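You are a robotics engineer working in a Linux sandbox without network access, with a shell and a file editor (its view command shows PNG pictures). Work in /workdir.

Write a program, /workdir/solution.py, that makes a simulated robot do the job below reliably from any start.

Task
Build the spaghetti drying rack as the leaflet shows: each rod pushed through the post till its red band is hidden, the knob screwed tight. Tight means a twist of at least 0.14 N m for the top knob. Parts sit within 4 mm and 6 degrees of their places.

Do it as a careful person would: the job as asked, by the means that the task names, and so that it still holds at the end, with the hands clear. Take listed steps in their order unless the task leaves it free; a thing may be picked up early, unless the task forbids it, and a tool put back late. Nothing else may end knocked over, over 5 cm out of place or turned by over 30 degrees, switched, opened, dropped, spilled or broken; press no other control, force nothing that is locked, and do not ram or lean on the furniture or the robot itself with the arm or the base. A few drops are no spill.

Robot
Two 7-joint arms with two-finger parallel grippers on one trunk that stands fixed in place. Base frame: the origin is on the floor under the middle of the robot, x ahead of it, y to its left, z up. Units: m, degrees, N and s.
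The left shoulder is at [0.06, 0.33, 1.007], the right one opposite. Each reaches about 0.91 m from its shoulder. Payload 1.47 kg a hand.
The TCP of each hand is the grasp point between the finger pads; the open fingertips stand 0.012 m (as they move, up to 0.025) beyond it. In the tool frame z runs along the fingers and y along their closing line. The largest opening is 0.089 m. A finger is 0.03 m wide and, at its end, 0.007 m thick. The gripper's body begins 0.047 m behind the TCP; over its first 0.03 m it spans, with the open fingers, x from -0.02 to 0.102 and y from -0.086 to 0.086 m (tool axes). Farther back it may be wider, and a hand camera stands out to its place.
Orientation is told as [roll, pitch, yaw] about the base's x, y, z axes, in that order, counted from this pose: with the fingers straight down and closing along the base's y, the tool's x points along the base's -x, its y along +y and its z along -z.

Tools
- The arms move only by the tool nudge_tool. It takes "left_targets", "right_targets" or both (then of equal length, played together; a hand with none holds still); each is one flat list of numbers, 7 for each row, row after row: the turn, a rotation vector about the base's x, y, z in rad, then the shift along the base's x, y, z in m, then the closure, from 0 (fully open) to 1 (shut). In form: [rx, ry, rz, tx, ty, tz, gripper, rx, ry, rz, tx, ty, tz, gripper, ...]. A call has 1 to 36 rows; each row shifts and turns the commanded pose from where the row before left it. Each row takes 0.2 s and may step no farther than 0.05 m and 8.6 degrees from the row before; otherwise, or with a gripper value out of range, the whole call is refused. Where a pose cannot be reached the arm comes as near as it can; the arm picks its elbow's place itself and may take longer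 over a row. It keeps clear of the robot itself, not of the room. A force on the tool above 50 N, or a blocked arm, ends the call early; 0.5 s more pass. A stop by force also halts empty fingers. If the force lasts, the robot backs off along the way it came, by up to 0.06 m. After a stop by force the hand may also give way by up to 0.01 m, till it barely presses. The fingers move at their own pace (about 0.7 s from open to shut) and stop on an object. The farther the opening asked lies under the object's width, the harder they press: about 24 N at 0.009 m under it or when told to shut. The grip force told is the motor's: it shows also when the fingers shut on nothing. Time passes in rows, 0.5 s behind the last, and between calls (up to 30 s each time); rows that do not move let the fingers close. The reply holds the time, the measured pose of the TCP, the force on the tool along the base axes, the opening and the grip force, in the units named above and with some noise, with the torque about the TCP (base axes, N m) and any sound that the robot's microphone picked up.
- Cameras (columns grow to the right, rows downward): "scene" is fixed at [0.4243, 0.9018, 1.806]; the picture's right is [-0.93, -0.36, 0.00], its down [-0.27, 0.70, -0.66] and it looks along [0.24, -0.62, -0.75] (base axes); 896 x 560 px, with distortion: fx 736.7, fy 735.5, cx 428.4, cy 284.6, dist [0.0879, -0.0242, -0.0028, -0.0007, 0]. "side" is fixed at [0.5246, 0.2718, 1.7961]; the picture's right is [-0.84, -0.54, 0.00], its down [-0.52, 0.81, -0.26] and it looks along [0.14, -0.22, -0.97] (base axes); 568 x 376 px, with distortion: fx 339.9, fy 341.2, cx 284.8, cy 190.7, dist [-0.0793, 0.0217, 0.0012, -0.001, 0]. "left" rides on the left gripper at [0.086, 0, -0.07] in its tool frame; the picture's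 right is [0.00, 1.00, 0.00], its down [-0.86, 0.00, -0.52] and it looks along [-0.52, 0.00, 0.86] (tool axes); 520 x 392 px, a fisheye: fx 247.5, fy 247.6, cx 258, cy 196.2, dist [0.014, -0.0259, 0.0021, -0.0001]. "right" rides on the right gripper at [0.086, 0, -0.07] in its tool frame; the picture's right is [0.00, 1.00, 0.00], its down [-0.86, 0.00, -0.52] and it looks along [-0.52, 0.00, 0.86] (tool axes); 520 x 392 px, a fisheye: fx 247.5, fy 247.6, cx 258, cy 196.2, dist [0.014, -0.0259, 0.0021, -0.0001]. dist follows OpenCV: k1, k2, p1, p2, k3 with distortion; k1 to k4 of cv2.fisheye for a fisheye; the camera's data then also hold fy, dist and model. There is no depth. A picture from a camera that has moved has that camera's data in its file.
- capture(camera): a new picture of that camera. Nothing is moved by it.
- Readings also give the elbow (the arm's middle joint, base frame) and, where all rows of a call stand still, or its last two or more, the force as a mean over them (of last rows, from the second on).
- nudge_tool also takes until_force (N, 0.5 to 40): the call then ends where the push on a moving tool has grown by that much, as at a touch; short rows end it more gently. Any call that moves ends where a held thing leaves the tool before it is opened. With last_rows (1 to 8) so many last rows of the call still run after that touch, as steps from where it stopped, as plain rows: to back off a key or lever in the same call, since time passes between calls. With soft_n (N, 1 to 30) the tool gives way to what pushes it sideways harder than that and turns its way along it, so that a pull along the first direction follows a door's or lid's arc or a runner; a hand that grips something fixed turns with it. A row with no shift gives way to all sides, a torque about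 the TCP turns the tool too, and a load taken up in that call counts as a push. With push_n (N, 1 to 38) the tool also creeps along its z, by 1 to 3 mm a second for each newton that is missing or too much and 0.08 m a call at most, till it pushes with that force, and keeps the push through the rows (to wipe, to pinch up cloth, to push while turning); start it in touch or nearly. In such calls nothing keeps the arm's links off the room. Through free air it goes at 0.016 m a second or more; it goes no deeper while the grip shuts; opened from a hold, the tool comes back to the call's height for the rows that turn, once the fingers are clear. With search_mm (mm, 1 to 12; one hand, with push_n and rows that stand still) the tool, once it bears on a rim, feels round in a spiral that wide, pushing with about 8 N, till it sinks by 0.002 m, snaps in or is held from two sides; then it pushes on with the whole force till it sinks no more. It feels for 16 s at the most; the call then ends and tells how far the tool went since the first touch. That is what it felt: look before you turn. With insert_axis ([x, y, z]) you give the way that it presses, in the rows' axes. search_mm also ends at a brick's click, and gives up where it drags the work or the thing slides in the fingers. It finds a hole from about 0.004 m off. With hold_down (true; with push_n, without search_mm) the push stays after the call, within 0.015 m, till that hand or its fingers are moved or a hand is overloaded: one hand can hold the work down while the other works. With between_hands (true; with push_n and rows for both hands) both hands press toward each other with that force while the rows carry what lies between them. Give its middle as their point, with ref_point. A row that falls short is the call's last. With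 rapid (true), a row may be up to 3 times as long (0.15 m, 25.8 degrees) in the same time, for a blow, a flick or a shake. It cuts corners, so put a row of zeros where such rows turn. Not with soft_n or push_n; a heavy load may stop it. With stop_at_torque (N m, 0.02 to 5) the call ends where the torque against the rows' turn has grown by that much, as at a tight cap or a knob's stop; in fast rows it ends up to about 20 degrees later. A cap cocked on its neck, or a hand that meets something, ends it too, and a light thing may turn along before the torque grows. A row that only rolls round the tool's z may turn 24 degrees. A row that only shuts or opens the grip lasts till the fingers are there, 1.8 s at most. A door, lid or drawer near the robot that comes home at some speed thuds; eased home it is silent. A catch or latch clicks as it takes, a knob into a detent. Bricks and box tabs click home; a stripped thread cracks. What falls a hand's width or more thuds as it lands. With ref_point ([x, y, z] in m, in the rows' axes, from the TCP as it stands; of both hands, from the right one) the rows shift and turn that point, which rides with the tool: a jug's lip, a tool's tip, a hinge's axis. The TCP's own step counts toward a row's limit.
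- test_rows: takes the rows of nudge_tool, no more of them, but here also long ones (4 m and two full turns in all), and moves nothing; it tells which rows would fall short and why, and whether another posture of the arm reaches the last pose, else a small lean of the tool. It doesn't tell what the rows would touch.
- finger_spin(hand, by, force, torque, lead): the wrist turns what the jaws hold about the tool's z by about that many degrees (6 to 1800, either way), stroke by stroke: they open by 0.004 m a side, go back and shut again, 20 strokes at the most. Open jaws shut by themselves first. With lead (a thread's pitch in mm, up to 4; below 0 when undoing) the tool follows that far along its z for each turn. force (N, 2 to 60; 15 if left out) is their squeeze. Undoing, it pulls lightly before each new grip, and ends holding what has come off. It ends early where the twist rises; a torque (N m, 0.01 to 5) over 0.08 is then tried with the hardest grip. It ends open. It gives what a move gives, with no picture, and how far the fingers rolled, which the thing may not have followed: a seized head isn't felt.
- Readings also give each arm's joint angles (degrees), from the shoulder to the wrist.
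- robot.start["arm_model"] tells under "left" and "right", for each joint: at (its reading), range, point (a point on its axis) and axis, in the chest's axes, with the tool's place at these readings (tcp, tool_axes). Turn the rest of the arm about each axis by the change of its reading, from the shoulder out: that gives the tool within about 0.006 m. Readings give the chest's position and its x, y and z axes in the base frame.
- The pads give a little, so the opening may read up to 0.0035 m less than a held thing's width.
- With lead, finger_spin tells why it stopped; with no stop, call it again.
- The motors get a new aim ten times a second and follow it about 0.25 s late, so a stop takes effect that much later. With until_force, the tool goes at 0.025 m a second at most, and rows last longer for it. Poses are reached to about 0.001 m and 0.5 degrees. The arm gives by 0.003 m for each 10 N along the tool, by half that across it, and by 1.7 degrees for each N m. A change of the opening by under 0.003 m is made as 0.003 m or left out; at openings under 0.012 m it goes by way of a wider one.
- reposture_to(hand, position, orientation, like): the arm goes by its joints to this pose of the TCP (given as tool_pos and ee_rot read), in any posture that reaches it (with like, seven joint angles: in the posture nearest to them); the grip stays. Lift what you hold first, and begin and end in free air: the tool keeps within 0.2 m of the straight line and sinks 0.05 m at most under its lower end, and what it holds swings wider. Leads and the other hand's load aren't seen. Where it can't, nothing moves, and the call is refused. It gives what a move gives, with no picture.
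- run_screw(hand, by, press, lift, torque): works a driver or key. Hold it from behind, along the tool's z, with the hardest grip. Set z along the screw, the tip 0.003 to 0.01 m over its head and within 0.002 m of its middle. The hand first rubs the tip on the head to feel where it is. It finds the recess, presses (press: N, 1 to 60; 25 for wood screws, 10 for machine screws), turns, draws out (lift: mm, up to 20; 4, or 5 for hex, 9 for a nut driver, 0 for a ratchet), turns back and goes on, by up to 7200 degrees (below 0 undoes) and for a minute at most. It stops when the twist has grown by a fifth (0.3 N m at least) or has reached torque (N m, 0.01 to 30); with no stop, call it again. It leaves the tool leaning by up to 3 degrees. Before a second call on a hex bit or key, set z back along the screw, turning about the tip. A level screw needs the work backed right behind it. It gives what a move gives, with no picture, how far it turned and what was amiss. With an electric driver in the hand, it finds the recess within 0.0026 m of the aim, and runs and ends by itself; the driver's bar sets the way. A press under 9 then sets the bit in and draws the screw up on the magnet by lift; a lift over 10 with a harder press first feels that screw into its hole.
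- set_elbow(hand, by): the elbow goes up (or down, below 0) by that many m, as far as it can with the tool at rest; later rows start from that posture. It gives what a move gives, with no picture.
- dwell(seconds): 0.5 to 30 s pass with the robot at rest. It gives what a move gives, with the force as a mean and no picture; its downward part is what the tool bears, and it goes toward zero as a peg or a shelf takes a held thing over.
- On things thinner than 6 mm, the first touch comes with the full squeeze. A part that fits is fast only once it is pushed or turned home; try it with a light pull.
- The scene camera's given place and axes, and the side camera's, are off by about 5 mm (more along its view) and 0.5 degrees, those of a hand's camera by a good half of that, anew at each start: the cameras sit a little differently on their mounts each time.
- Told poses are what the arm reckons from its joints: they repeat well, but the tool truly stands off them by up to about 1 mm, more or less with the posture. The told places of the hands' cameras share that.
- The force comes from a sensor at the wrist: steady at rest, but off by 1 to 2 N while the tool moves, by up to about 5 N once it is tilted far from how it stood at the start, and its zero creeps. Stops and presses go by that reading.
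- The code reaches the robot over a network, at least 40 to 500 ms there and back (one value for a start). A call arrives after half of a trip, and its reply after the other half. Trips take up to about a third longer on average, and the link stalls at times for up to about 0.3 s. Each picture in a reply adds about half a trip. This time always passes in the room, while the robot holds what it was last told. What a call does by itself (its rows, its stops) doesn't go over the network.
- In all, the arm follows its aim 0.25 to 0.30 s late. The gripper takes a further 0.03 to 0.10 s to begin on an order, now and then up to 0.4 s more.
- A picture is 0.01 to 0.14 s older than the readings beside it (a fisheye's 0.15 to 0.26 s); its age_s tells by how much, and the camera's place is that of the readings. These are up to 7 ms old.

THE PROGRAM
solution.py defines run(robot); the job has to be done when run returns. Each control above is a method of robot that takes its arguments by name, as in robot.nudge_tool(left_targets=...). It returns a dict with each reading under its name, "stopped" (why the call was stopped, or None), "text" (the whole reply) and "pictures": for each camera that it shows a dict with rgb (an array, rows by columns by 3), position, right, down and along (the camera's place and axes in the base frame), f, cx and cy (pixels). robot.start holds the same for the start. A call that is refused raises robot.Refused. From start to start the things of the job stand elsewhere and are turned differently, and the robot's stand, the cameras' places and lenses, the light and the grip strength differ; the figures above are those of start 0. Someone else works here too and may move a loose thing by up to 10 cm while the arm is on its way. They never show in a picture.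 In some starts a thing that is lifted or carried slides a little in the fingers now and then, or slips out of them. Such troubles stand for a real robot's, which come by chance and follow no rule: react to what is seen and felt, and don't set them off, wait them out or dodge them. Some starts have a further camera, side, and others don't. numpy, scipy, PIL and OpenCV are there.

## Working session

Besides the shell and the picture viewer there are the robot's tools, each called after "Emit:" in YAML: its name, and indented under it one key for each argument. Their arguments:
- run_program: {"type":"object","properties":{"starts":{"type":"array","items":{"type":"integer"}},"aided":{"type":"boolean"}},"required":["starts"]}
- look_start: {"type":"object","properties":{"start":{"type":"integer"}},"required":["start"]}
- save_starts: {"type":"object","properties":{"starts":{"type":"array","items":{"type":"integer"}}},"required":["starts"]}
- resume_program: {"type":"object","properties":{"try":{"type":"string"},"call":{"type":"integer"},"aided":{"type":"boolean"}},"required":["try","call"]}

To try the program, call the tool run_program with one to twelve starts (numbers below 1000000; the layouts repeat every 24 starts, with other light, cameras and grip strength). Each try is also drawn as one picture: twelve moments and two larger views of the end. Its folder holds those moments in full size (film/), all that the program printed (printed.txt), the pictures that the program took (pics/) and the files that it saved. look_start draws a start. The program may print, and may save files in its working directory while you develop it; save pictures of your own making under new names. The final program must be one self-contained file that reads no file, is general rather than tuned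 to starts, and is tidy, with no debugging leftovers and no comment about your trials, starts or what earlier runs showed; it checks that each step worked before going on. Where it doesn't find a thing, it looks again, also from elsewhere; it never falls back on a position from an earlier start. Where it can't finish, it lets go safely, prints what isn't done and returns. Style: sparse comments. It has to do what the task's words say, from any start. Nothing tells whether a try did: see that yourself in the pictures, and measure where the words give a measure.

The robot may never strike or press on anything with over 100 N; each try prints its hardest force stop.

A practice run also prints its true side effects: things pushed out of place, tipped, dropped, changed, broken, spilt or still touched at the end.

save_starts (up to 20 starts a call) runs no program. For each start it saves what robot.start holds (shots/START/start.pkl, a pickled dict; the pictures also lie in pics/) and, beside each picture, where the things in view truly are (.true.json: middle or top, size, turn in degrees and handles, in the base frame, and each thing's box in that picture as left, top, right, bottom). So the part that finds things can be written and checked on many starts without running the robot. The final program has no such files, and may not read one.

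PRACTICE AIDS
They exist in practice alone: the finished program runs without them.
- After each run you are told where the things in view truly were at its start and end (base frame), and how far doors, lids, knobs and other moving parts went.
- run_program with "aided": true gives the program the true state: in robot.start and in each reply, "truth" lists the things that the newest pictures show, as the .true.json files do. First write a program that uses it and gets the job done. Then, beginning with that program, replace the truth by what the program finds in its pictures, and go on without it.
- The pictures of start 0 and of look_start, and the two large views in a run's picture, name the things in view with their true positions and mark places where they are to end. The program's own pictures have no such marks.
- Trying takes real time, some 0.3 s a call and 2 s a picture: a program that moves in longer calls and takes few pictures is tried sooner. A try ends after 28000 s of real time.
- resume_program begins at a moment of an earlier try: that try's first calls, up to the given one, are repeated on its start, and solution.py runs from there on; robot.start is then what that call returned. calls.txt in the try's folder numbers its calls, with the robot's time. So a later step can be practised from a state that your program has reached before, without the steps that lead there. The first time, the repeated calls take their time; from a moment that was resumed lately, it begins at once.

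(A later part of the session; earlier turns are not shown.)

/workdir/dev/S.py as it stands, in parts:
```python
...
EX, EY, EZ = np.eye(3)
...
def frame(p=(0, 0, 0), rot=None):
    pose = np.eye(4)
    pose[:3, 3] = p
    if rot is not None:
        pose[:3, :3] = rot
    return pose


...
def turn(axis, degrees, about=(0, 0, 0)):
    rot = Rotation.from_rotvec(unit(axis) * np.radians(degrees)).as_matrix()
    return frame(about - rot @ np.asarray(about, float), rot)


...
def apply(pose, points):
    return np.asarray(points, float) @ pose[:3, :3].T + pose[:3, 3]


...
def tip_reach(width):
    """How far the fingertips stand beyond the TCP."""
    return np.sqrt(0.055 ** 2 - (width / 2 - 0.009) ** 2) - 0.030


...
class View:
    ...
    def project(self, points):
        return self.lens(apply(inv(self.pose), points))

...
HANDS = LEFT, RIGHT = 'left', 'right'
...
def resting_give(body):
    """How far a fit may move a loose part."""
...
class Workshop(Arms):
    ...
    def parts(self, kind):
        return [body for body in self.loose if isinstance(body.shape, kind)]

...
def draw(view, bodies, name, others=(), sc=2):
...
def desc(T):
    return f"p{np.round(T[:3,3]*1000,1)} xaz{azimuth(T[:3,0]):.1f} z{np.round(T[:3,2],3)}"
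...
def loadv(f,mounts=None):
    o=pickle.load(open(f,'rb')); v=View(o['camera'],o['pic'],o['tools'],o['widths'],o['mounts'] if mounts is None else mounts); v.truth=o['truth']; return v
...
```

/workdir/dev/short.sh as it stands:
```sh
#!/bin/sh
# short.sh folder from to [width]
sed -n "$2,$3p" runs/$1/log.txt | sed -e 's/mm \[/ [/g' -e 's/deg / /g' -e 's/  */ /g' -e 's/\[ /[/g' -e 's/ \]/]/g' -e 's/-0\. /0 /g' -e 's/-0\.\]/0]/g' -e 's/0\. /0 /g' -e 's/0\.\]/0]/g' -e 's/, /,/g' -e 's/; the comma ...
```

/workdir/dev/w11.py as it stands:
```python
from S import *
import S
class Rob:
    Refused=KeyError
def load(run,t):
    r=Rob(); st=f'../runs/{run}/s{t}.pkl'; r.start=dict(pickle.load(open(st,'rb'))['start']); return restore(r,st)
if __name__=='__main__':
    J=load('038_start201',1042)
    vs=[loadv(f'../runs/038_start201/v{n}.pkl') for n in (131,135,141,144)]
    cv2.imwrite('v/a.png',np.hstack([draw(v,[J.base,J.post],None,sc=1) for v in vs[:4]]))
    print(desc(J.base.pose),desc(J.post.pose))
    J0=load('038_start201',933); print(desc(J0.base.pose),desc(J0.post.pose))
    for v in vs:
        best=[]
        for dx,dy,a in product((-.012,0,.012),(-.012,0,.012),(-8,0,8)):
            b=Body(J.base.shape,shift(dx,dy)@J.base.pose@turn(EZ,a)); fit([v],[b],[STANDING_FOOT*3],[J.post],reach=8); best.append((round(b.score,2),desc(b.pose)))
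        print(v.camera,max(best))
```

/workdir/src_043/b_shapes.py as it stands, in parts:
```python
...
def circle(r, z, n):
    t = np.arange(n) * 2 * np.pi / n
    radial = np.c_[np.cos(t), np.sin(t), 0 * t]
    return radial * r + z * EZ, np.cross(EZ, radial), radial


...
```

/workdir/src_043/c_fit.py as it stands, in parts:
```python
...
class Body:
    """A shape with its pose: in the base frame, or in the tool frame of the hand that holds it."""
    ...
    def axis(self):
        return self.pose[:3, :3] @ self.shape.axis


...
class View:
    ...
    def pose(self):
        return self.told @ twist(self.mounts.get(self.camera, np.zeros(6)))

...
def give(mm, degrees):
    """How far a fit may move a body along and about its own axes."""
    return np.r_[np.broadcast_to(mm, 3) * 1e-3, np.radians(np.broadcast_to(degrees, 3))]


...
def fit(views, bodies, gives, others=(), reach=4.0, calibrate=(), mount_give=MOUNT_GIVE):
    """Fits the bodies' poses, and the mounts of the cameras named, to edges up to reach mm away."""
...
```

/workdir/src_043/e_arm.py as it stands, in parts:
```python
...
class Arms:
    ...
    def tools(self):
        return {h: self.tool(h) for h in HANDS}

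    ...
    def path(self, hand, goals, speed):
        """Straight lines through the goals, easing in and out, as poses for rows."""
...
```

```bash
cd /workdir; sed -n 150,228p src/f_work.py; cat dev/w18.py; sh dev/short.sh 045_start226 1 29 200
```

```text
                return

    def go_home(self, hand):
        """Takes the hand to its lookout, with the joints away from their ends."""
        roll = self.joints(hand)[6] * self.chains[hand].roll_sense
        unwound = self.aim[hand] @ turn(EZ, -0.8 * roll)
        if abs(roll) > 140 and min(self.clearance(hand, pose) for pose in between(self.aim[hand], unwound)) > 0.01:
            self.move(hand, unwound)
        try:
            self.travel(hand, HOME[hand])
        except Failed:
            return self.relax(hand)
        if self.strained(hand):
            self.relax(hand)

    def relax(self, hand):
        """Changes the arm's posture high above everything, since the hand swings wide on that way."""
        up = at_height(self.aim[hand], ALOFT)
        if self.is_free(hand, [self.aim[hand], up], 0.008):
            self.move(hand, up)
        if self.tool(hand)[2, 3] > ALOFT - 0.05:
            self.repose(hand, at_height(HOME[hand], ALOFT))
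        self.travel(hand, HOME[hand])

    def close_views(self, hand, point, count, depth=0.14, sides=SIDES):
        """Pictures of a point from several sides (heading, tilt), as far as the hand gets there."""
        views = []
        for heading, tilt in sides:
            pose = hand_at(point, heading, tilt, depth)
            room = self.gaps(hand, pose)
            if len(views) < count and room.min() > 0.02 and room[0] > 0.04 and self.reaches(hand, pose):
                try:
                    self.travel(hand, pose)
                    views.append(self.look(hand))
                except Failed:
                    continue
        return views

    def find_loose(self, views, shapes):
        """Adds the rods that lie about and those of the parts named that are not known yet."""
        shapes = [shape for shape in shapes if not self.parts(type(shape))]
        hand_views = [view for view in views if view.camera in HANDS][::-1]
        self.loose += find_rods(hand_views, self.table, self.built, self.parts(Rod))
        self.loose += find_bars(views, self.table, [s for s in shapes if not isinstance(s, Knob)], self.bodies)
        knob = any(isinstance(s, Knob) for s in shapes) and find_knob(views, self.table, self.bodies)
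        self.loose += [knob] if knob else []

    def lose(self, body):
        """Forgets a part that is not where it was thought, and notes where to look for it."""
        self.lost.append(apply(body.world(self.tools()), (0, 0, body.shape.middle)))
        self.loose.remove(body)

    def calibrate(self):
        """Finds the parts, and from them how the hands' cameras sit on their mounts; gives the pictures."""
        self.mounts.update({camera: np.zeros(6) for camera in self.mounts})
        for hand in (RIGHT, LEFT):
            if not self.repose(hand, HOME[hand]):
                self.go_home(hand)
        views, scene = [self.look(hand) for hand in HANDS], self.look('scene')
        self.table, self.loose = part_level(views + [scene]) - FOOT_H, []
        self.find_loose(views, [LowerFoot(), UpperFoot(), Post()])
        for hand in HANDS:
            near = [b.middle for b in self.loose if isinstance(b.shape, Rod) == (hand == RIGHT)]
            if not near:
                raise Failed('the parts are not in sight')
            views += self.close_views(hand, np.minimum(np.mean(near, 0), (0.68, 1, 1)), 3)
            self.go_home(hand)
        for reach in (10, 4):
            fit(views, self.loose, [3 * resting_give(b) for b in self.loose], reach=reach, calibrate=HANDS)
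        self.table, self.loose = np.median([body.middle[2] for body in self.loose]) - FOOT_H, []
        self.find_loose(views, [LowerFoot(), UpperFoot(), Post(), Knob()])
        if not self.loose:
            raise Failed('the parts are not in sight')
        fit(views, self.loose, [resting_give(b) for b in self.loose], reach=3, calibrate=HANDS)
        self.loose = [body for body in self.loose if body.score > 0.42]
        return views, scene

    def first_look(self):
        """Finds the parts, the table's height and where it is bare."""
from w11 import *
import sys
run=sys.argv[1]; first=int(sys.argv[2]) if len(sys.argv)>2 else 1
def ld(n,m):
    v=loadv(f'../runs/{run}/v{n:03d}.pkl'); v.mounts=m; return v
m={c:np.zeros(6) for c in ('left','right','scene')}
vs=[ld(n,m) for n in range(first,first+9)]
print([v.camera for v in vs])
W=Workshop.__new__(Workshop); W.loose=[];W.built=[]
def show(t): print(t,[(b.shape.name[:3],round(b.score,2),np.round(b.middle*1000).astype(int).tolist()) for b in W.loose],{k:np.round(np.r_[v[:3]*1000,np.degrees(v[3:])],1).tolist() for k,v in m.items() if k!='scene'})
views,scene=vs[:2],vs[2]
W.table=part_level(views+[scene])-FOOT_H; print('table',W.table)
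W.find_loose(views,[LowerFoot(),UpperFoot(),Post()]); show('first')
views+=vs[3:]
for reach in (10,4):
    fit(views, W.loose, [3 * resting_give(b) for b in W.loose], reach=reach, calibrate=HANDS); show(reach)
W.table=np.median([b.middle[2] for b in W.loose])-FOOT_H; print(W.table); W.loose=[]
W.find_loose(views, [LowerFoot(), UpperFoot(), Post(), Knob()]); show('second')
fit(views, W.loose, [resting_give(b) for b in W.loose], reach=3, calibrate=HANDS); show('end')
STEP finding the parts 0.0 call 0
 repose right True [103,-33,-86,106,-34,78,-154] [43,-51,-35,150,-46,36,26]
 repose left True [40,-7,-11,117,-1,70,-150] [38,-51,-37,151,-42,35,18]
 repose right True [91,-23,-53,77,144,-76,-160] [31,-40,-17,117,-15,59,6]
 knob_at 0.73 mid [0.567 0.269 0.768] axis [0.02 -0.02 1.]
 site [0.584 0.03 0.7401] room 0.144
STEP the lower foot 67.7 call 22
 v10 refit lower foot 0.97 [-1.1 1.5 -0.7] [0 0.1 -0.3] err [0,-1,-1]
 v11 refit lower foot 0.94 [0 0.5 -0.2] [0 0 0] err [-1,-1,-1]
 feel left 30 went 30.8 False F[-0.1 0.1 0]
 v12 hold lower foot 0.93 moved [0.4 1.5 -0.1] [0.3 0.2 -0.4] err [-2,-1,-1] w0.046
 v13 hold lower foot 0.92 moved [-0.6 0.1 0.1] [0.2 -0.5 0] err [2,-1,-1] w0.046
 feel left 14 went 7.7 True F[-0.1 0.1 -2.2]
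STEP the upper foot 126.7 call 39
 v15 refit upper foot 0.99 [-0.2 -1.1 -1.] [0 0.3 -0.3] err [0,-1,-1]
 v16 refit upper foot 0.99 [-0.2 -0.7 -0.1] [0 0 0] err [0,-2,-1]
 feel left 30 went 30.1 False F[-0.1 0.2 -0.3]
 v17 hold upper foot 0.93 moved [0 2.6 -0.1] [0.4 0.2 -0.4] err [1,-2,-1] w0.046
 v18 rack 0.98 [0.1 -0.6 0.1] [0 0 0.3] err [0,-1,-1]; 
 v19 hold upper foot 0.94 moved [0 -0.1 1.1] [0 0 0] err [-1,-1,-1] w0.046
 v19 rack 0.90 [0 0 -0.1] [0 0 0.1] err [0,-1,-1]; 
 feel left 22 went 3.3 True F[-0.1 0 -2.]
 feel left 18 went 1.0 True F[0.4 -0.5 -1.5]
 v20 hold upper foot 0.95 moved [0.1 0 -1.2] [0.2 0 0] err [-1,-2,0] w0.046
 v20 rack 0.91 [-0.3 -0.1 0.1] [0 0 0.1] err [0,-1,-1]; 
 feel left 22 went 2.9 True F[0 0.4 -1.9]
 feel left 19 went 1.0 True F[0.5 0.1 -1.6]
 v21 hold upper foot 0.93 moved [-0.2 0.1 -0.2] [0.2 0.2 0] err [-2,-2,-1] w0.046
 v21 rack 0.89 [0.2 -0.2 0.1] [0 0 0] err [0,-1,0]; 
```

```bash
cd /workdir/dev; python3 w18.py 045_start226; cat > w20.py <<'E'
from w11 import *
run='045_start226'
J=load(run,68)
ims=[draw(loadv(f'../runs/{run}/v{n:03d}.pkl',J.mounts),J.loose,None,sc=1) for n in (2,7,8,9)]
print([loadv(f'../runs/{run}/v{n:03d}.pkl').camera for n in range(1,10)])
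cv2.imwrite('v/a.png',np.hstack(ims))
T=loadv(f'../runs/{run}/v007.pkl').truth
print([(t['name'],t['centre']) for t in T if 'centre' in t and t['name'] in('drying rod','lower foot','upper foot','rack post')])
E
python3 w20.py
```

```text
['left', 'right', 'scene', 'left', 'left', 'left', 'right', 'right', 'right']
table 0.7570000000000001
first [('rod', 0.92, [665, -331, 771]), ('rod', 0.94, [670, -358, 770]), ('rod', 0.94, [648, -245, 767]), ('rod', 0.92, [653, -274, 770]), ('rod', 0.95, [676, -387, 769]), ('rod', 0.93, [659, -302, 769]), ('rod', 0.93, [688, -443, 770]), ('rod', 0.94, [683, -417, 769]), ('rod', 0.92, [642, -217, 768]), ('upp', 0.82, [731, 224, 765]), ('pos', 0.78, [698, 320, 769]), ('low', 0.51, [727, -9, 772])] {'left': [0.0, 0.0, 0.0, 0.0, 0.0, 0.0], 'right': [0.0, 0.0, 0.0, 0.0, 0.0, 0.0]}
10 [('rod', 0.86, [666, -329, 762]), ('rod', 0.81, [672, -356, 762]), ('rod', 0.89, [648, -243, 762]), ('rod', 0.9, [654, -271, 762]), ('rod', 0.78, [678, -385, 761]), ('rod', 0.88, [660, -300, 762]), ('rod', 0.81, [690, -442, 761]), ('rod', 0.78, [685, -415, 761]), ('rod', 0.88, [641, -215, 763]), ('upp', 0.84, [732, 225, 762]), ('pos', 0.78, [698, 321, 767]), ('low', 0.78, [733, 2, 754])] {'left': [-0.2, -0.2, 3.9, 0.0, -0.3, -0.3], 'right': [0.8, -1.0, 4.8, -0.2, -0.3, -0.2]}
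4 [('rod', 0.86, [666, -329, 762]), ('rod', 0.81, [672, -356, 761]), ('rod', 0.89, [648, -243, 762]), ('rod', 0.9, [654, -271, 762]), ('rod', 0.78, [678, -385, 761]), ('rod', 0.88, [660, -300, 762]), ('rod', 0.81, [691, -442, 761]), ('rod', 0.78, [685, -415, 761]), ('rod', 0.88, [641, -215, 763]), ('upp', 0.84, [732, 225, 762]), ('pos', 0.78, [698, 321, 766]), ('low', 0.78, [733, 2, 754])] {'left': [-0.2, -0.3, 3.9, 0.0, -0.3, -0.3], 'right': [0.7, -0.9, 4.9, -0.2, -0.3, -0.2]}
0.7341233357034972
  knob_at 0.73 mid [0.567 0.269 0.768] axis [ 0.02 -0.02  1.  ]
second [('rod', 0.95, [659, -299, 765]), ('rod', 0.96, [666, -329, 762]), ('rod', 0.95, [654, -271, 762]), ('rod', 0.97, [672, -356, 762]), ('rod', 0.95, [647, -243, 763]), ('rod', 0.94, [690, -441, 761]), ('rod', 0.96, [678, -384, 762]), ('rod', 0.94, [685, -414, 761]), ('rod', 0.96, [642, -215, 763]), ('upp', 0.84, [732, 225, 762]), ('low', 0.78, [733, 2, 754]), ('pos', 0.78, [698, 321, 766]), ('kno', 0.73, [567, 269, 768])] {'left': [-0.2, -0.3, 3.9, 0.0, -0.3, -0.3], 'right': [0.7, -0.9, 4.9, -0.2, -0.3, -0.2]}
end [('rod', 0.88, [660, -300, 762]), ('rod', 0.86, [666, -329, 762]), ('rod', 0.9, [654, -271, 762]), ('rod', 0.81, [672, -356, 762]), ('rod', 0.89, [647, -243, 762]), ('rod', 0.81, [691, -442, 761]), ('rod', 0.78, [678, -385, 761]), ('rod', 0.79, [685, -415, 761]), ('rod', 0.88, [641, -215, 763]), ('upp', 0.84, [732, 225, 762]), ('low', 0.77, [733, 3, 754]), ('pos', 0.78, [698, 321, 766]), ('kno', 0.74, [567, 269, 768])] {'left': [-0.2, -0.3, 4.0, -0.0, -0.3, -0.3], 'right': [0.7, -0.9, 4.8, -0.2, -0.3, -0.2]}
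['left', 'right', 'scene', 'left', 'left', 'left', 'right', 'right', 'right']
[('lower foot', [0.732, 0.002, 0.754]), ('upper foot', [0.732, 0.225, 0.762]), ('rack post', [0.7, 0.321, 0.766]), ('drying rod', [0.638, -0.217, 0.766]), ('drying rod', [0.644, -0.245, 0.766]), ('drying rod', [0.65, -0.273, 0.766]), ('drying rod', [0.655, -0.302, 0.766]), ('drying rod', [0.661, -0.332, 0.766]), ('drying rod', [0.667, -0.359, 0.766]), ('drying rod', [0.673, -0.387, 0.766]), ('drying rod', [0.679, -0.417, 0.766]), ('drying rod', [0.684, -0.444, 0.766])]
```

View /workdir/dev/v/a.png

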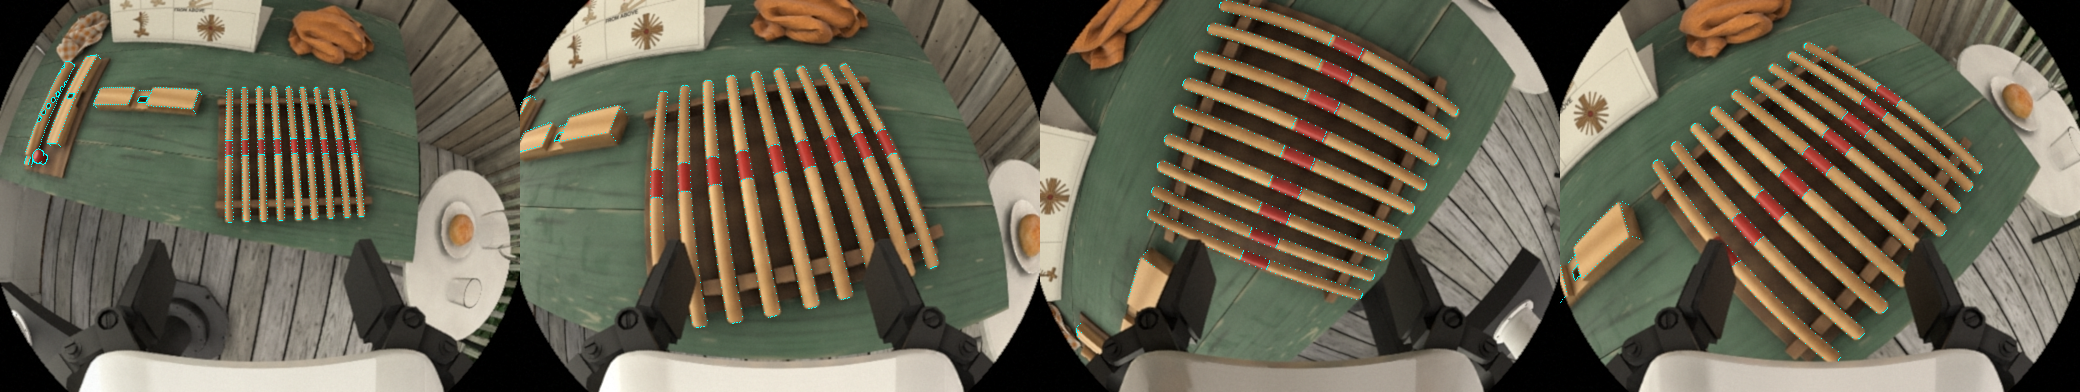

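```bash
cd /workdir/dev; cat > w21.py <<'E'
from w11 import *
import sys,glob,os
def true_rods(v):
    out=[]
    for t in v.truth:
        if t['name']=='drying rod' and 'centre' in t and t['centre'][2]<.78: out.append(t)
    return out
def study(run,ns):
    t0=sorted(int(os.path.basename(f)[1:-4]) for f in glob.glob(f'../runs/{run}/s*.pkl'))[0]
    J=load(run,t0); rods=J.parts(Rod)
    T=np.array([t['centre'] for t in true_rods(loadv(f'../runs/{run}/v007.pkl'))])
    for b in rods:
        c=T[norm(T-b.at,axis=1).argmin()]
        b.pose=frame(c)@turn(np.cross(b.axis,EZ),-np.degrees(np.arcsin(b.axis[2])))@frame(0*c,b.pose[:3,:3])
    for n in ns:
        m={c:np.zeros(6) for c in ('left','right','scene')}
        v=loadv(f'../runs/{run}/v{n:03d}.pkl',m)
        if v.camera!='right': continue
        o=pickle.load(open(f'../runs/{run}/v{n:03d}.pkl','rb'))
        bs=[Body(b.shape,b.pose) for b in rods]
        for r in (10,4,2): fit([v],bs,[give(.02,.01)]*len(bs),reach=r,calibrate=('right',),mount_give=give(10,2))
        print(n,np.round(m['right'][:3]*1e3,1),np.round(np.degrees(m['right'][3:]),2),np.round(np.mean([b.score for b in bs]),2),o['pic'].get('age_s'),desc(v.tools['right']))
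    print('used',np.round(J.mounts['right'][:3]*1e3,1),np.round(np.degrees(J.mounts['right'][3:]),2))
study('045_start226',[2,7,8,9,44,45,46,47])
study('045_start229',[2,7,8,9])
study('045_start230',[2,7,8,9])
E
python3 w21.py; sed -n 1,58p ../src/c_fit.py; sed -n '/def look/,/^    def [a-z_]*(self/p' ../src/e_arm.py; head -30 ../runs/045_start226/calls.txt | cut -c1-150
```

```text
2 [ 3.6  1.4 -0.4] [-0.4  -0.52 -0.2 ] 0.91 0.211 p[ 469.8 -300.2 1070.1] xaz10.0 z[ 0.659  0.116 -0.743]
7 [ 2.9  1.2 -1. ] [-0.43 -0.26  0.08] 0.89 0.201 p[ 550.2 -330.6  849.2] xaz-0.1 z[ 0.82  -0.001 -0.572]
8 [ 2.8 -0.6  1.1] [-0.48  0.13 -0.11] 0.9 0.2 p[ 643.6 -301.   904.5] xaz-55.0 z[ 0.148 -0.212 -0.966]
9 [ 4.2  0.2 -0.1] [-0.25  0.06 -0.14] 0.86 0.229 p[ 576.7 -268.3  859.5] xaz-35.2 z[ 0.627 -0.438 -0.644]
44 [ 1.9  0.7 -2.2] [-0.56 -0.15  0.13] 0.86 0.206 p[ 544.3 -235.6  854.7] xaz12.0 z[ 0.832  0.179 -0.525]
45 [ 2.   1.2 -2.1] [-0.55 -0.15  0.03] 0.83 0.201 p[ 545.7 -235.1  814.5] xaz11.9 z[ 0.832  0.179 -0.525]
46 [ 1.9  0.8 -2.2] [-0.53 -0.15  0.13] 0.86 0.23 p[ 557.1 -231.3  854.4] xaz12.8 z[ 0.847  0.185 -0.498]
47 [ 1.3  0.  -2.8] [-0.69 -0.12  0.2 ] 0.82 0.215 p[ 556.9 -231.4  814. ] xaz12.7 z[ 0.847  0.185 -0.498]
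used [ 0.7 -0.9  4.8] [-0.24 -0.33 -0.24]
2 [-2.9  2.6 -4.3] [0.29 0.92 0.25] 0.89 0.169 p[ 469.8 -300.1 1070. ] xaz10.1 z[ 0.659  0.117 -0.743]
7 [ 0.2  1.2 -2.3] [0.27 0.48 0.24] 0.9 0.194 p[ 565.2 -111.2  840.9] xaz0.3 z[ 0.817  0.004 -0.576]
8 [-0.3  0.7 -3.4] [0.13 0.23 0.18] 0.91 0.195 p[659.2 -82.  895.3] xaz-55.0 z[ 0.149 -0.213 -0.965]
9 [ 1.6  2.4 -3.3] [0.17 0.38 0.23] 0.92 0.193 p[ 659.4 -140.5  895.4] xaz55.2 z[ 0.15   0.209 -0.966]
used [-0.6  2.1 -3.2] [0.08 0.45 0.28]
2 [-0.3  2.3  0.8] [ 0.12  0.   -0.24] 0.93 0.2 p[ 469.9 -300.  1070.1] xaz10.3 z[ 0.656  0.119 -0.745]
7 [-0.1  0.5 -0.6] [-0.13 -0.14 -0.12] 0.92 0.189 p[ 563.3 -292.4  844.6] xaz-0.2 z[ 0.816  0.002 -0.578]
8 [ 0.3  0.7 -0. ] [-0.31  0.01 -0.29] 0.93 0.203 p[ 657.  -262.1  899.3] xaz-55.2 z[ 0.148 -0.21  -0.966]
9 [-0.5 -1.  -0.6] [-0.04  0.   -0.35] 0.94 0.195 p[ 657.  -321.   899.4] xaz55.1 z[ 0.15   0.211 -0.966]
used [ 0.6 -0.3 -1.8] [-0.21  0.09 -0.28]

# ---------------------------------------------------------------- pictures and model fitting

class Body:
    """A shape with its pose: in the base frame, or in the tool frame of the hand that holds it."""

    def __init__(self, shape, pose, hand=None):
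        self.shape, self.pose, self.hand = shape, pose, hand
        self.score = 0.0

    def world(self, tools):
        return self.pose if self.hand is None else tools[self.hand] @ self.pose

    def solids(self, tools):
        return placed(self.world(tools), self.shape.solids)

    def pivot(self):
        """The frame, on the body, in which fits move it: its own, or the pads' if it is held."""
        return np.eye(4) if self.hand is None else inv(self.pose) @ shift(z=0.018)

    @property
    def at(self):
        return self.pose[:3, 3]

    @property
    def middle(self):
        return apply(self.pose, (0, 0, self.shape.middle))

    @property
    def axis(self):
        return self.pose[:3, :3] @ self.shape.axis


def solids_of(bodies, tools):
    return [solid for body in bodies for solid in body.solids(tools)]


class View:
    def __init__(self, camera, picture, tools, widths, mounts):
        self.camera, self.tools, self.widths, self.mounts = camera, tools, widths, mounts
        self.rgb = np.ascontiguousarray(picture['rgb'][..., :3])
        self.focal = np.array([picture['f'], picture.get('fy', picture['f'])])
        self.centre = np.array([picture['cx'], picture['cy']])
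        self.dist = np.r_[picture.get('dist', []), np.zeros(5)]
        self.fisheye = picture.get('model') == 'fisheye'
        axes = np.array([picture['right'], picture['down'], picture['along']]).T
        self.told = frame(picture['position'], Rotation.from_matrix(axes).as_matrix())
        self.solids = [(at, half + 0.002) for h in tools
                       for at, half in placed(tools[h], gripper_solids(widths[h]) + [HAND_CAMERA] * (h != camera))]
        self.image = self.rgb.astype(np.float32) * np.float32(170 / max(np.percentile(self.rgb[..., 0], 92), 60))

    @property
    def pose(self):
        return self.told @ twist(self.mounts.get(self.camera, np.zeros(6)))

    def lens(self, points):
        x, y, z = np.moveaxis(points, -1, 0)
        k = self.dist
    def look(self, camera):
        """A picture taken with both hands at rest, since it is older than the readings."""
        for _ in range(4):
            before = self.tools()
            time.sleep(0.3)
            picture = self.call('capture', camera=camera)['pictures'][camera]
            drift = abs(np.array([step_between(before[h], self.tool(h)) for h in HANDS]))
            if drift[:, :3].max() < 0.0008 and drift[:, 3:].max() < 0.004:
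                break
        return View(camera, picture, self.tools(), {h: self.width(h) for h in HANDS}, self.mounts)

    def rows(self, hand, poses):
1 4.3 s reposture_to
2 8.4 s reposture_to
3 8.8 s capture
4 9.2 s capture
5 9.6 s capture
6 20.2 s test_rows
7 23.6 s nudge_tool
8 23.9 s capture
9 24.1 s test_rows
10 28.9 s nudge_tool
11 29.3 s capture
12 29.4 s test_rows
13 34.4 s nudge_tool
14 34.8 s capture
15 34.9 s test_rows
16 38.5 s nudge_tool
17 38.6 s test_rows
18 42.1 s nudge_tool
19 42.4 s capture
20 42.5 s test_rows
21 46.2 s nudge_tool
22 46.5 s capture
23 46.6 s test_rows
24 46.7 s test_rows
25 46.8 s test_rows
26 46.9 s test_rows
27 47.0 s test_rows
28 47.1 s test_rows
29 47.2 s test_rows
30 47.3 s test_rows
```

```bash
cd /workdir/dev; cat > w22.py <<'E'
from w11 import *
import sys,glob,os
def study(run,ns,start=None):
    t0=sorted(int(os.path.basename(f)[1:-4]) for f in glob.glob(f'../runs/{run}/s*.pkl'))[0]
    J=load(run,t0); m={k:v.copy() for k,v in J.mounts.items()}
    vs=[loadv(f'../runs/{run}/v{n:03d}.pkl',m) for n in ns]
    T=np.array([t['centre'] for t in vs[-1].truth if t['name']=='drying rod' and 'centre' in t])
    rods=J.parts(Rod)
    if start is not None:
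        m['right'][:]=start
        for b in rods: b.pose=frame(T[norm(T-b.at,axis=1).argmin()]-b.at)@b.pose
    for r in (4,3,2):
        fit(vs,J.loose,[3*resting_give(b) for b in J.loose],reach=r,calibrate=HANDS)
        e=np.mean([b.at-T[norm(T-b.at,axis=1).argmin()] for b in rods],0)
        print(ns,r,np.round(m['right'][:3]*1e3,1),np.round(np.degrees(m['right'][3:]),2),np.round(np.mean([b.score for b in rods]),3),np.round(e*1e3,1))
s=np.r_[.0029,.0007,-.0005,np.radians([-.4,-.15,-.05])]
study('045_start226',[1,2,4,5,6,7,8,9])
study('045_start226',[1,2,4,5,6,7,8,9],s)
study('045_start226',[1,2,4,5,6,7,8],s)
study('045_start226',[1,2,4,5,6,7,9],s)
study('045_start226',[1,2,4,5,6,8,9],s)
study('045_start226',[1,4,5,6,7,8,9],s)
study('045_start229',[1,2,4,5,6,7,8,9])
E
python3 w22.py; grep -n '^SIDES' ../src/*.py; sed -n '/^def gripper_solids/,/^def /p' ../src/b_shapes.py; python3 - <<'E'
import pickle
for n in (2,7,8,9):
    o=pickle.load(open(f'/workdir/runs/045_start226/v{n:03d}.pkl','rb')); print({k:v for k,v in o['pic'].items() if k!='rgb'} if n==2 else '', o['widths'])
E
```

```text
[1, 2, 4, 5, 6, 7, 8, 9] 4 [ 0.8 -1.   4.8] [-0.25 -0.33 -0.24] 0.843 [ 4.7  2.2 -4.2]
[1, 2, 4, 5, 6, 7, 8, 9] 3 [ 0.8 -1.   4.8] [-0.25 -0.33 -0.24] 0.843 [ 4.7  2.2 -4.2]
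[1, 2, 4, 5, 6, 7, 8, 9] 2 [ 0.8 -1.   4.8] [-0.26 -0.33 -0.23] 0.843 [ 4.7  2.2 -4.2]
[1, 2, 4, 5, 6, 7, 8, 9] 4 [ 0.8 -1.   4.7] [-0.26 -0.34 -0.24] 0.843 [ 4.7  2.2 -4.1]
[1, 2, 4, 5, 6, 7, 8, 9] 3 [ 0.8 -1.   4.8] [-0.25 -0.33 -0.24] 0.843 [ 4.7  2.2 -4.2]
[1, 2, 4, 5, 6, 7, 8, 9] 2 [ 0.8 -1.   4.8] [-0.26 -0.33 -0.23] 0.843 [ 4.7  2.2 -4.2]
[1, 2, 4, 5, 6, 7, 8] 4 [ 3.7 -2.4  0.5] [-0.61 -0.35 -0.17] 0.841 [ 1.7 -0.6  1.7]
[1, 2, 4, 5, 6, 7, 8] 3 [ 3.8 -2.5  0.5] [-0.63 -0.36 -0.17] 0.842 [ 1.6 -0.7  1.9]
[1, 2, 4, 5, 6, 7, 8] 2 [ 4.  -2.6  0.6] [-0.65 -0.37 -0.15] 0.843 [ 1.5 -0.8  2. ]
[1, 2, 4, 5, 6, 7, 9] 4 [ 1.4 -5.8 -0.4] [-0.67 -0.15 -0.46] 0.858 [5.  0.8 2.2]
[1, 2, 4, 5, 6, 7, 9] 3 [ 1.4 -5.9 -0.5] [-0.68 -0.14 -0.47] 0.857 [5.  0.7 2.4]
[1, 2, 4, 5, 6, 7, 9] 2 [ 1.4 -5.9 -0.5] [-0.68 -0.14 -0.47] 0.857 [5.  0.7 2.4]
[1, 2, 4, 5, 6, 8, 9] 4 [ 5.7 -3.9  2.9] [-0.81 -0.63 -0.15] 0.809 [ 2.3 -0.9 -2.3]
[1, 2, 4, 5, 6, 8, 9] 3 [ 5.9 -4.1  2.6] [-0.84 -0.63 -0.15] 0.815 [ 2.4 -1.1 -2.3]
[1, 2, 4, 5, 6, 8, 9] 2 [ 6.  -4.2  2.6] [-0.85 -0.64 -0.15] 0.814 [ 2.4 -1.1 -2.2]
[1, 4, 5, 6, 7, 8, 9] 4 [-1.  -0.2  5.1] [-0.16 -0.02  0.19] 0.834 [ 4.5  2.6 -4.4]
[1, 4, 5, 6, 7, 8, 9] 3 [-1.  -0.3  5.1] [-0.16 -0.03  0.19] 0.834 [ 4.6  2.6 -4.4]
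[1, 4, 5, 6, 7, 8, 9] 2 [-0.9 -0.3  5.1] [-0.17 -0.04  0.18] 0.834 [ 4.6  2.5 -4.4]
[1, 2, 4, 5, 6, 7, 8, 9] 4 [-0.6  2.1 -3.2] [0.08 0.45 0.28] 0.92 [-1.5  0.9 -0.4]
[1, 2, 4, 5, 6, 7, 8, 9] 3 [-0.6  2.1 -3.2] [0.08 0.45 0.28] 0.919 [-1.5  0.9 -0.4]
[1, 2, 4, 5, 6, 7, 8, 9] 2 [-0.6  2.1 -3.2] [0.08 0.45 0.28] 0.919 [-1.5  0.9 -0.4]
../src/f_work.py:6:SIDES = (0, 55), (-55, 15), (55, 15), (-35, 50), (35, 50), (0, 10), (-70, 55), (70, 55)
def gripper_solids(width):
    tip, y = tip_reach(width), width / 2
    solids = [box((0, 0, -0.108), (0.03, 0.053, 0.061)), box((0, 0, -0.2), (0.045, 0.045, 0.11))]
    for s in (-1, 1):
        solids += [box((0, s * (y + 0.0035), tip - 0.02), (0.015, 0.0035, 0.02)),
                   box((0, s * (y + 0.005), tip - 0.03), (0.015, 0.005, 0.012)),
                   box((0, s * (y + 0.009), tip - 0.048), (0.015, 0.009, 0.009)),
                   box((0, s * (y + 0.013), tip - 0.064), (0.015, 0.015, 0.011)),
                   box((0, s * (y / 2 + 0.025), tip - 0.085), (0.017, y / 2 + 0.018, 0.012))]
    return solids


def gaps(first, second):
{'position': array([ 0.4879, -0.2971,  1.1795]), 'right': array([ 1.727e-01, -9.850e-01,  8.000e-04]), 'down': array([-0.9674, -0.1698, -0.1878]), 'along': array([ 0.1851,  0.0316, -0.9822]), 'f': 247.5, 'cx': 258.0, 'cy': 196.2, 'fy': 247.6, 'dist': array([ 0.014 , -0.0259,  0.0021, -0.0001]), 'model': 'fisheye', 'age_s': 0.211} {'left': 0.0888, 'right': 0.0888}
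 {'left': 0.0888, 'right': 0.0888}
 {'left': 0.0888, 'right': 0.0888}
 {'left': 0.0888, 'right': 0.0888}
```

```bash
cd /workdir/dev; cat > w23.py <<'E'
from w11 import *
import sys,glob,os
def study(run,ns,df,dc):
    t0=sorted(int(os.path.basename(f)[1:-4]) for f in glob.glob(f'../runs/{run}/s*.pkl'))[0]
    J=load(run,t0); m={k:v.copy() for k,v in J.mounts.items()}
    vs=[loadv(f'../runs/{run}/v{n:03d}.pkl',m) for n in ns]
    for v in vs:
        if v.camera=='right': v.focal=v.focal*(1+df); v.centre=v.centre+dc
    T=np.array([t['centre'] for t in vs[-1].truth if t['name']=='drying rod' and 'centre' in t])
    rods=J.parts(Rod)
    for r in (6,3):
        fit(vs,J.loose,[3*resting_give(b) for b in J.loose],reach=r,calibrate=HANDS)
    e=np.mean([b.at-T[norm(T-b.at,axis=1).argmin()] for b in rods],0)
    print(run[-3:],df,dc,np.round(m['right'][:3]*1e3,1),np.round(np.degrees(m['right'][3:]),2),np.round(np.mean([b.score for b in rods]),3),np.round(e*1e3,1))
for run in ('045_start226','045_start229'):
  for df,dc in ((0,(0,0)),(.008,(0,0)),(-.008,(0,0)),(0,(2,0)),(0,(-2,0)),(0,(0,2)),(0,(0,-2))):
    study(run,[1,2,4,5,6,7,8,9],df,np.array(dc))
E
python3 w23.py; grep -n 'v00[789]\|joint' ../runs/045_start226/log.txt | head
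```

```text
226 0 [0 0] [ 0.8 -1.   4.8] [-0.25 -0.33 -0.24] 0.843 [ 4.7  2.2 -4.2]
226 0.008 [0 0] [1.  0.2 2.8] [-0.04 -0.4  -0.2 ] 0.843 [ 4.4  2.4 -4.2]
226 -0.008 [0 0] [ 1.  -2.7  7.6] [-0.5  -0.24 -0.26] 0.818 [ 4.9  1.5 -3.9]
226 0 [2 0] [ 0.9 -1.1  4.8] [-0.27  0.13 -0.19] 0.842 [ 4.7  2.2 -4.2]
226 0 [-2  0] [ 0.7 -1.   4.7] [-0.26 -0.8  -0.27] 0.842 [ 4.7  2.2 -4.2]
226 0 [0 2] [ 0.7 -0.9  4.8] [-0.71 -0.31 -0.33] 0.844 [ 4.7  2.3 -4.2]
226 0 [ 0 -2] [ 0.9 -1.1  4.7] [ 0.2  -0.35 -0.15] 0.839 [ 4.7  2.1 -4.2]
229 0 [0 0] [-0.6  2.1 -3.2] [0.08 0.45 0.28] 0.919 [-1.5  0.9 -0.4]
229 0.008 [0 0] [ 0.   2.9 -5.4] [0.26 0.31 0.31] 0.916 [-1.5  0.8 -0.3]
229 -0.008 [0 0] [-1.2  1.3 -1.2] [-0.12  0.61  0.27] 0.914 [-1.5  0.8 -0.5]
229 0 [2 0] [-0.5  2.1 -3.1] [0.09 0.92 0.32] 0.918 [-1.5  0.9 -0.5]
229 0 [-2  0] [-0.6  2.1 -3.3] [ 0.08 -0.01  0.23] 0.919 [-1.5  0.9 -0.4]
229 0 [0 2] [-0.6  2.4 -3.2] [-0.34  0.47  0.16] 0.918 [-1.5  0.9 -0.4]
229 0 [ 0 -2] [-0.5  1.8 -3.2] [0.5  0.44 0.4 ] 0.918 [-1.5  0.8 -0.4]
```

```bash
cd /workdir/dev; cat > w24.py <<'E'
from w11 import *
ims=[]
for run,n in (('045_start226',8),('045_start229',4),('045_start230',7)):
    v=loadv(f'../runs/{run}/v{n:03d}.pkl')
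    im=v.rgb[225:392,120:400,::-1]
    im=(255*(im/255.)**.55).astype(np.uint8)
    im=cv2.resize(im,None,fx=4.5,fy=4.5,interpolation=cv2.INTER_CUBIC)
    w=.0888; tip=tip_reach(w)
    for s in(-1,1):
        P=np.array([(x,s*(w/2+y),z) for x in(-.015,.015) for y in (0,.007) for z in (tip,tip-.02,tip-.04)])
        for u in v.project(apply(v.tools[v.camera],P)):
            cv2.circle(im,tuple(np.round((u-(120,225))*4.5+1.75).astype(int)),2,(0,255,255),-1)
    ims.append(im)
cv2.imwrite('v/a.png',np.vstack(ims[:2]))
print(tip)
E
python3 w24.py; sed -n 1,75p ../src/b_shapes.py
```

```text
0.012093229859444145

# ---------------------------------------------------------------- part outlines
# An outline holds rows of: point, tangent, direction off the part, and colour weights that fall in that direction.

WOOD, RED, PALE, ANY = (1, 0, -1), (1, -1.4, 0.4), (0.3, 0.5, 0.2), (0, 0, 0)


def outline(points, tangents, outward, colour, keep):
    columns = [np.broadcast_to(np.asarray(c, float), points.shape) for c in (points, tangents, outward, colour)]
    return np.hstack(columns)[keep]


def corner_edge(points, tangents, n1, n2, eye, colour=WOOD, crease=ANY):
    """The visible part of a convex edge between faces with normals n1 and n2."""
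    sight = unit(eye - points)
    f1, f2 = (sight * n1).sum(1), (sight * n2).sum(1)
    front, back = np.maximum(f1, f2), np.minimum(f1, f2)
    keep = (front > 0.12) & ((back < 0.01) | (back > 0.17))
    outward = np.where((back < 0.01)[:, None], np.add(n1, n2), n2)
    return outline(points, tangents, outward, np.where((back < 0.01)[:, None], colour, crease), keep)


def straight_edge(a, b, n1, n2, eye, n, **colours):
    a, b = np.asarray(a, float), np.asarray(b, float)
    return corner_edge(np.linspace(a, b, n + 2)[1:-1], unit(b - a), n1, n2, eye, **colours)


def circle(r, z, n):
    t = np.arange(n) * 2 * np.pi / n
    radial = np.c_[np.cos(t), np.sin(t), 0 * t]
    return radial * r + z * EZ, np.cross(EZ, radial), radial


def rim(r, z, side, eye, n, **colours):
    points, tangents, radial = circle(r, z, n)
    return corner_edge(points, tangents, side * EZ, radial, eye, **colours)


def flanks(r, heights, eye, colour=WOOD):
    half = np.degrees(np.arccos(min(r / max(norm(eye[:2]), 1e-9), 1)))
    sides = [bearing(azimuth(eye) + s * half) for s in (-1, 1)]
    keep = np.full(len(heights), half > 30)
    return np.vstack([outline(r * side + np.outer(heights, EZ), EZ, side, colour, keep) for side in sides])


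def mortise(x, y, z, eye):
    dark = dict(colour=PALE, crease=PALE)
    edges = []
    for s in (-1, 1):
        edges.append(straight_edge((s * x, -y, z), (s * x, y, z), EZ, -s * EX, eye, 8, **dark))
        edges.append(straight_edge((-x, s * y, z), (x, s * y, z), EZ, -s * EY, eye, 8, **dark))
    return np.vstack(edges)


def bar_edges(inner, eye):
    x, y, z = FOOT_L / 2, FOOT_W / 2, FOOT_H
    edges = []
    for s in (-1, 1):
        edges.append(straight_edge((s * x, -y, z), (s * x, y, z), EZ, s * EX, eye, 10, crease=PALE))
        for t in (-1, 1):
            edges.append(straight_edge((s * inner, t * y, z), (s * x, t * y, z), EZ, t * EY, eye, 16, crease=PALE))
            edges.append(straight_edge((s * x, t * y, 0.006), (s * x, t * y, z), s * EX, t * EY, eye, 3))
    return np.vstack(edges)


def box(centre, half, pose=np.eye(4)):
    return pose @ frame(centre), np.asarray(half, float)


def round_bar(r, z0, z1):
    return [box((0, 0, (z0 + z1) / 2), (0.82 * r, 0.5 * r, (z1 - z0) / 2), turn(EZ, a)) for a in (0, 60, 120)]


class LowerFoot:
    """Origin under its middle, x along it."""
```

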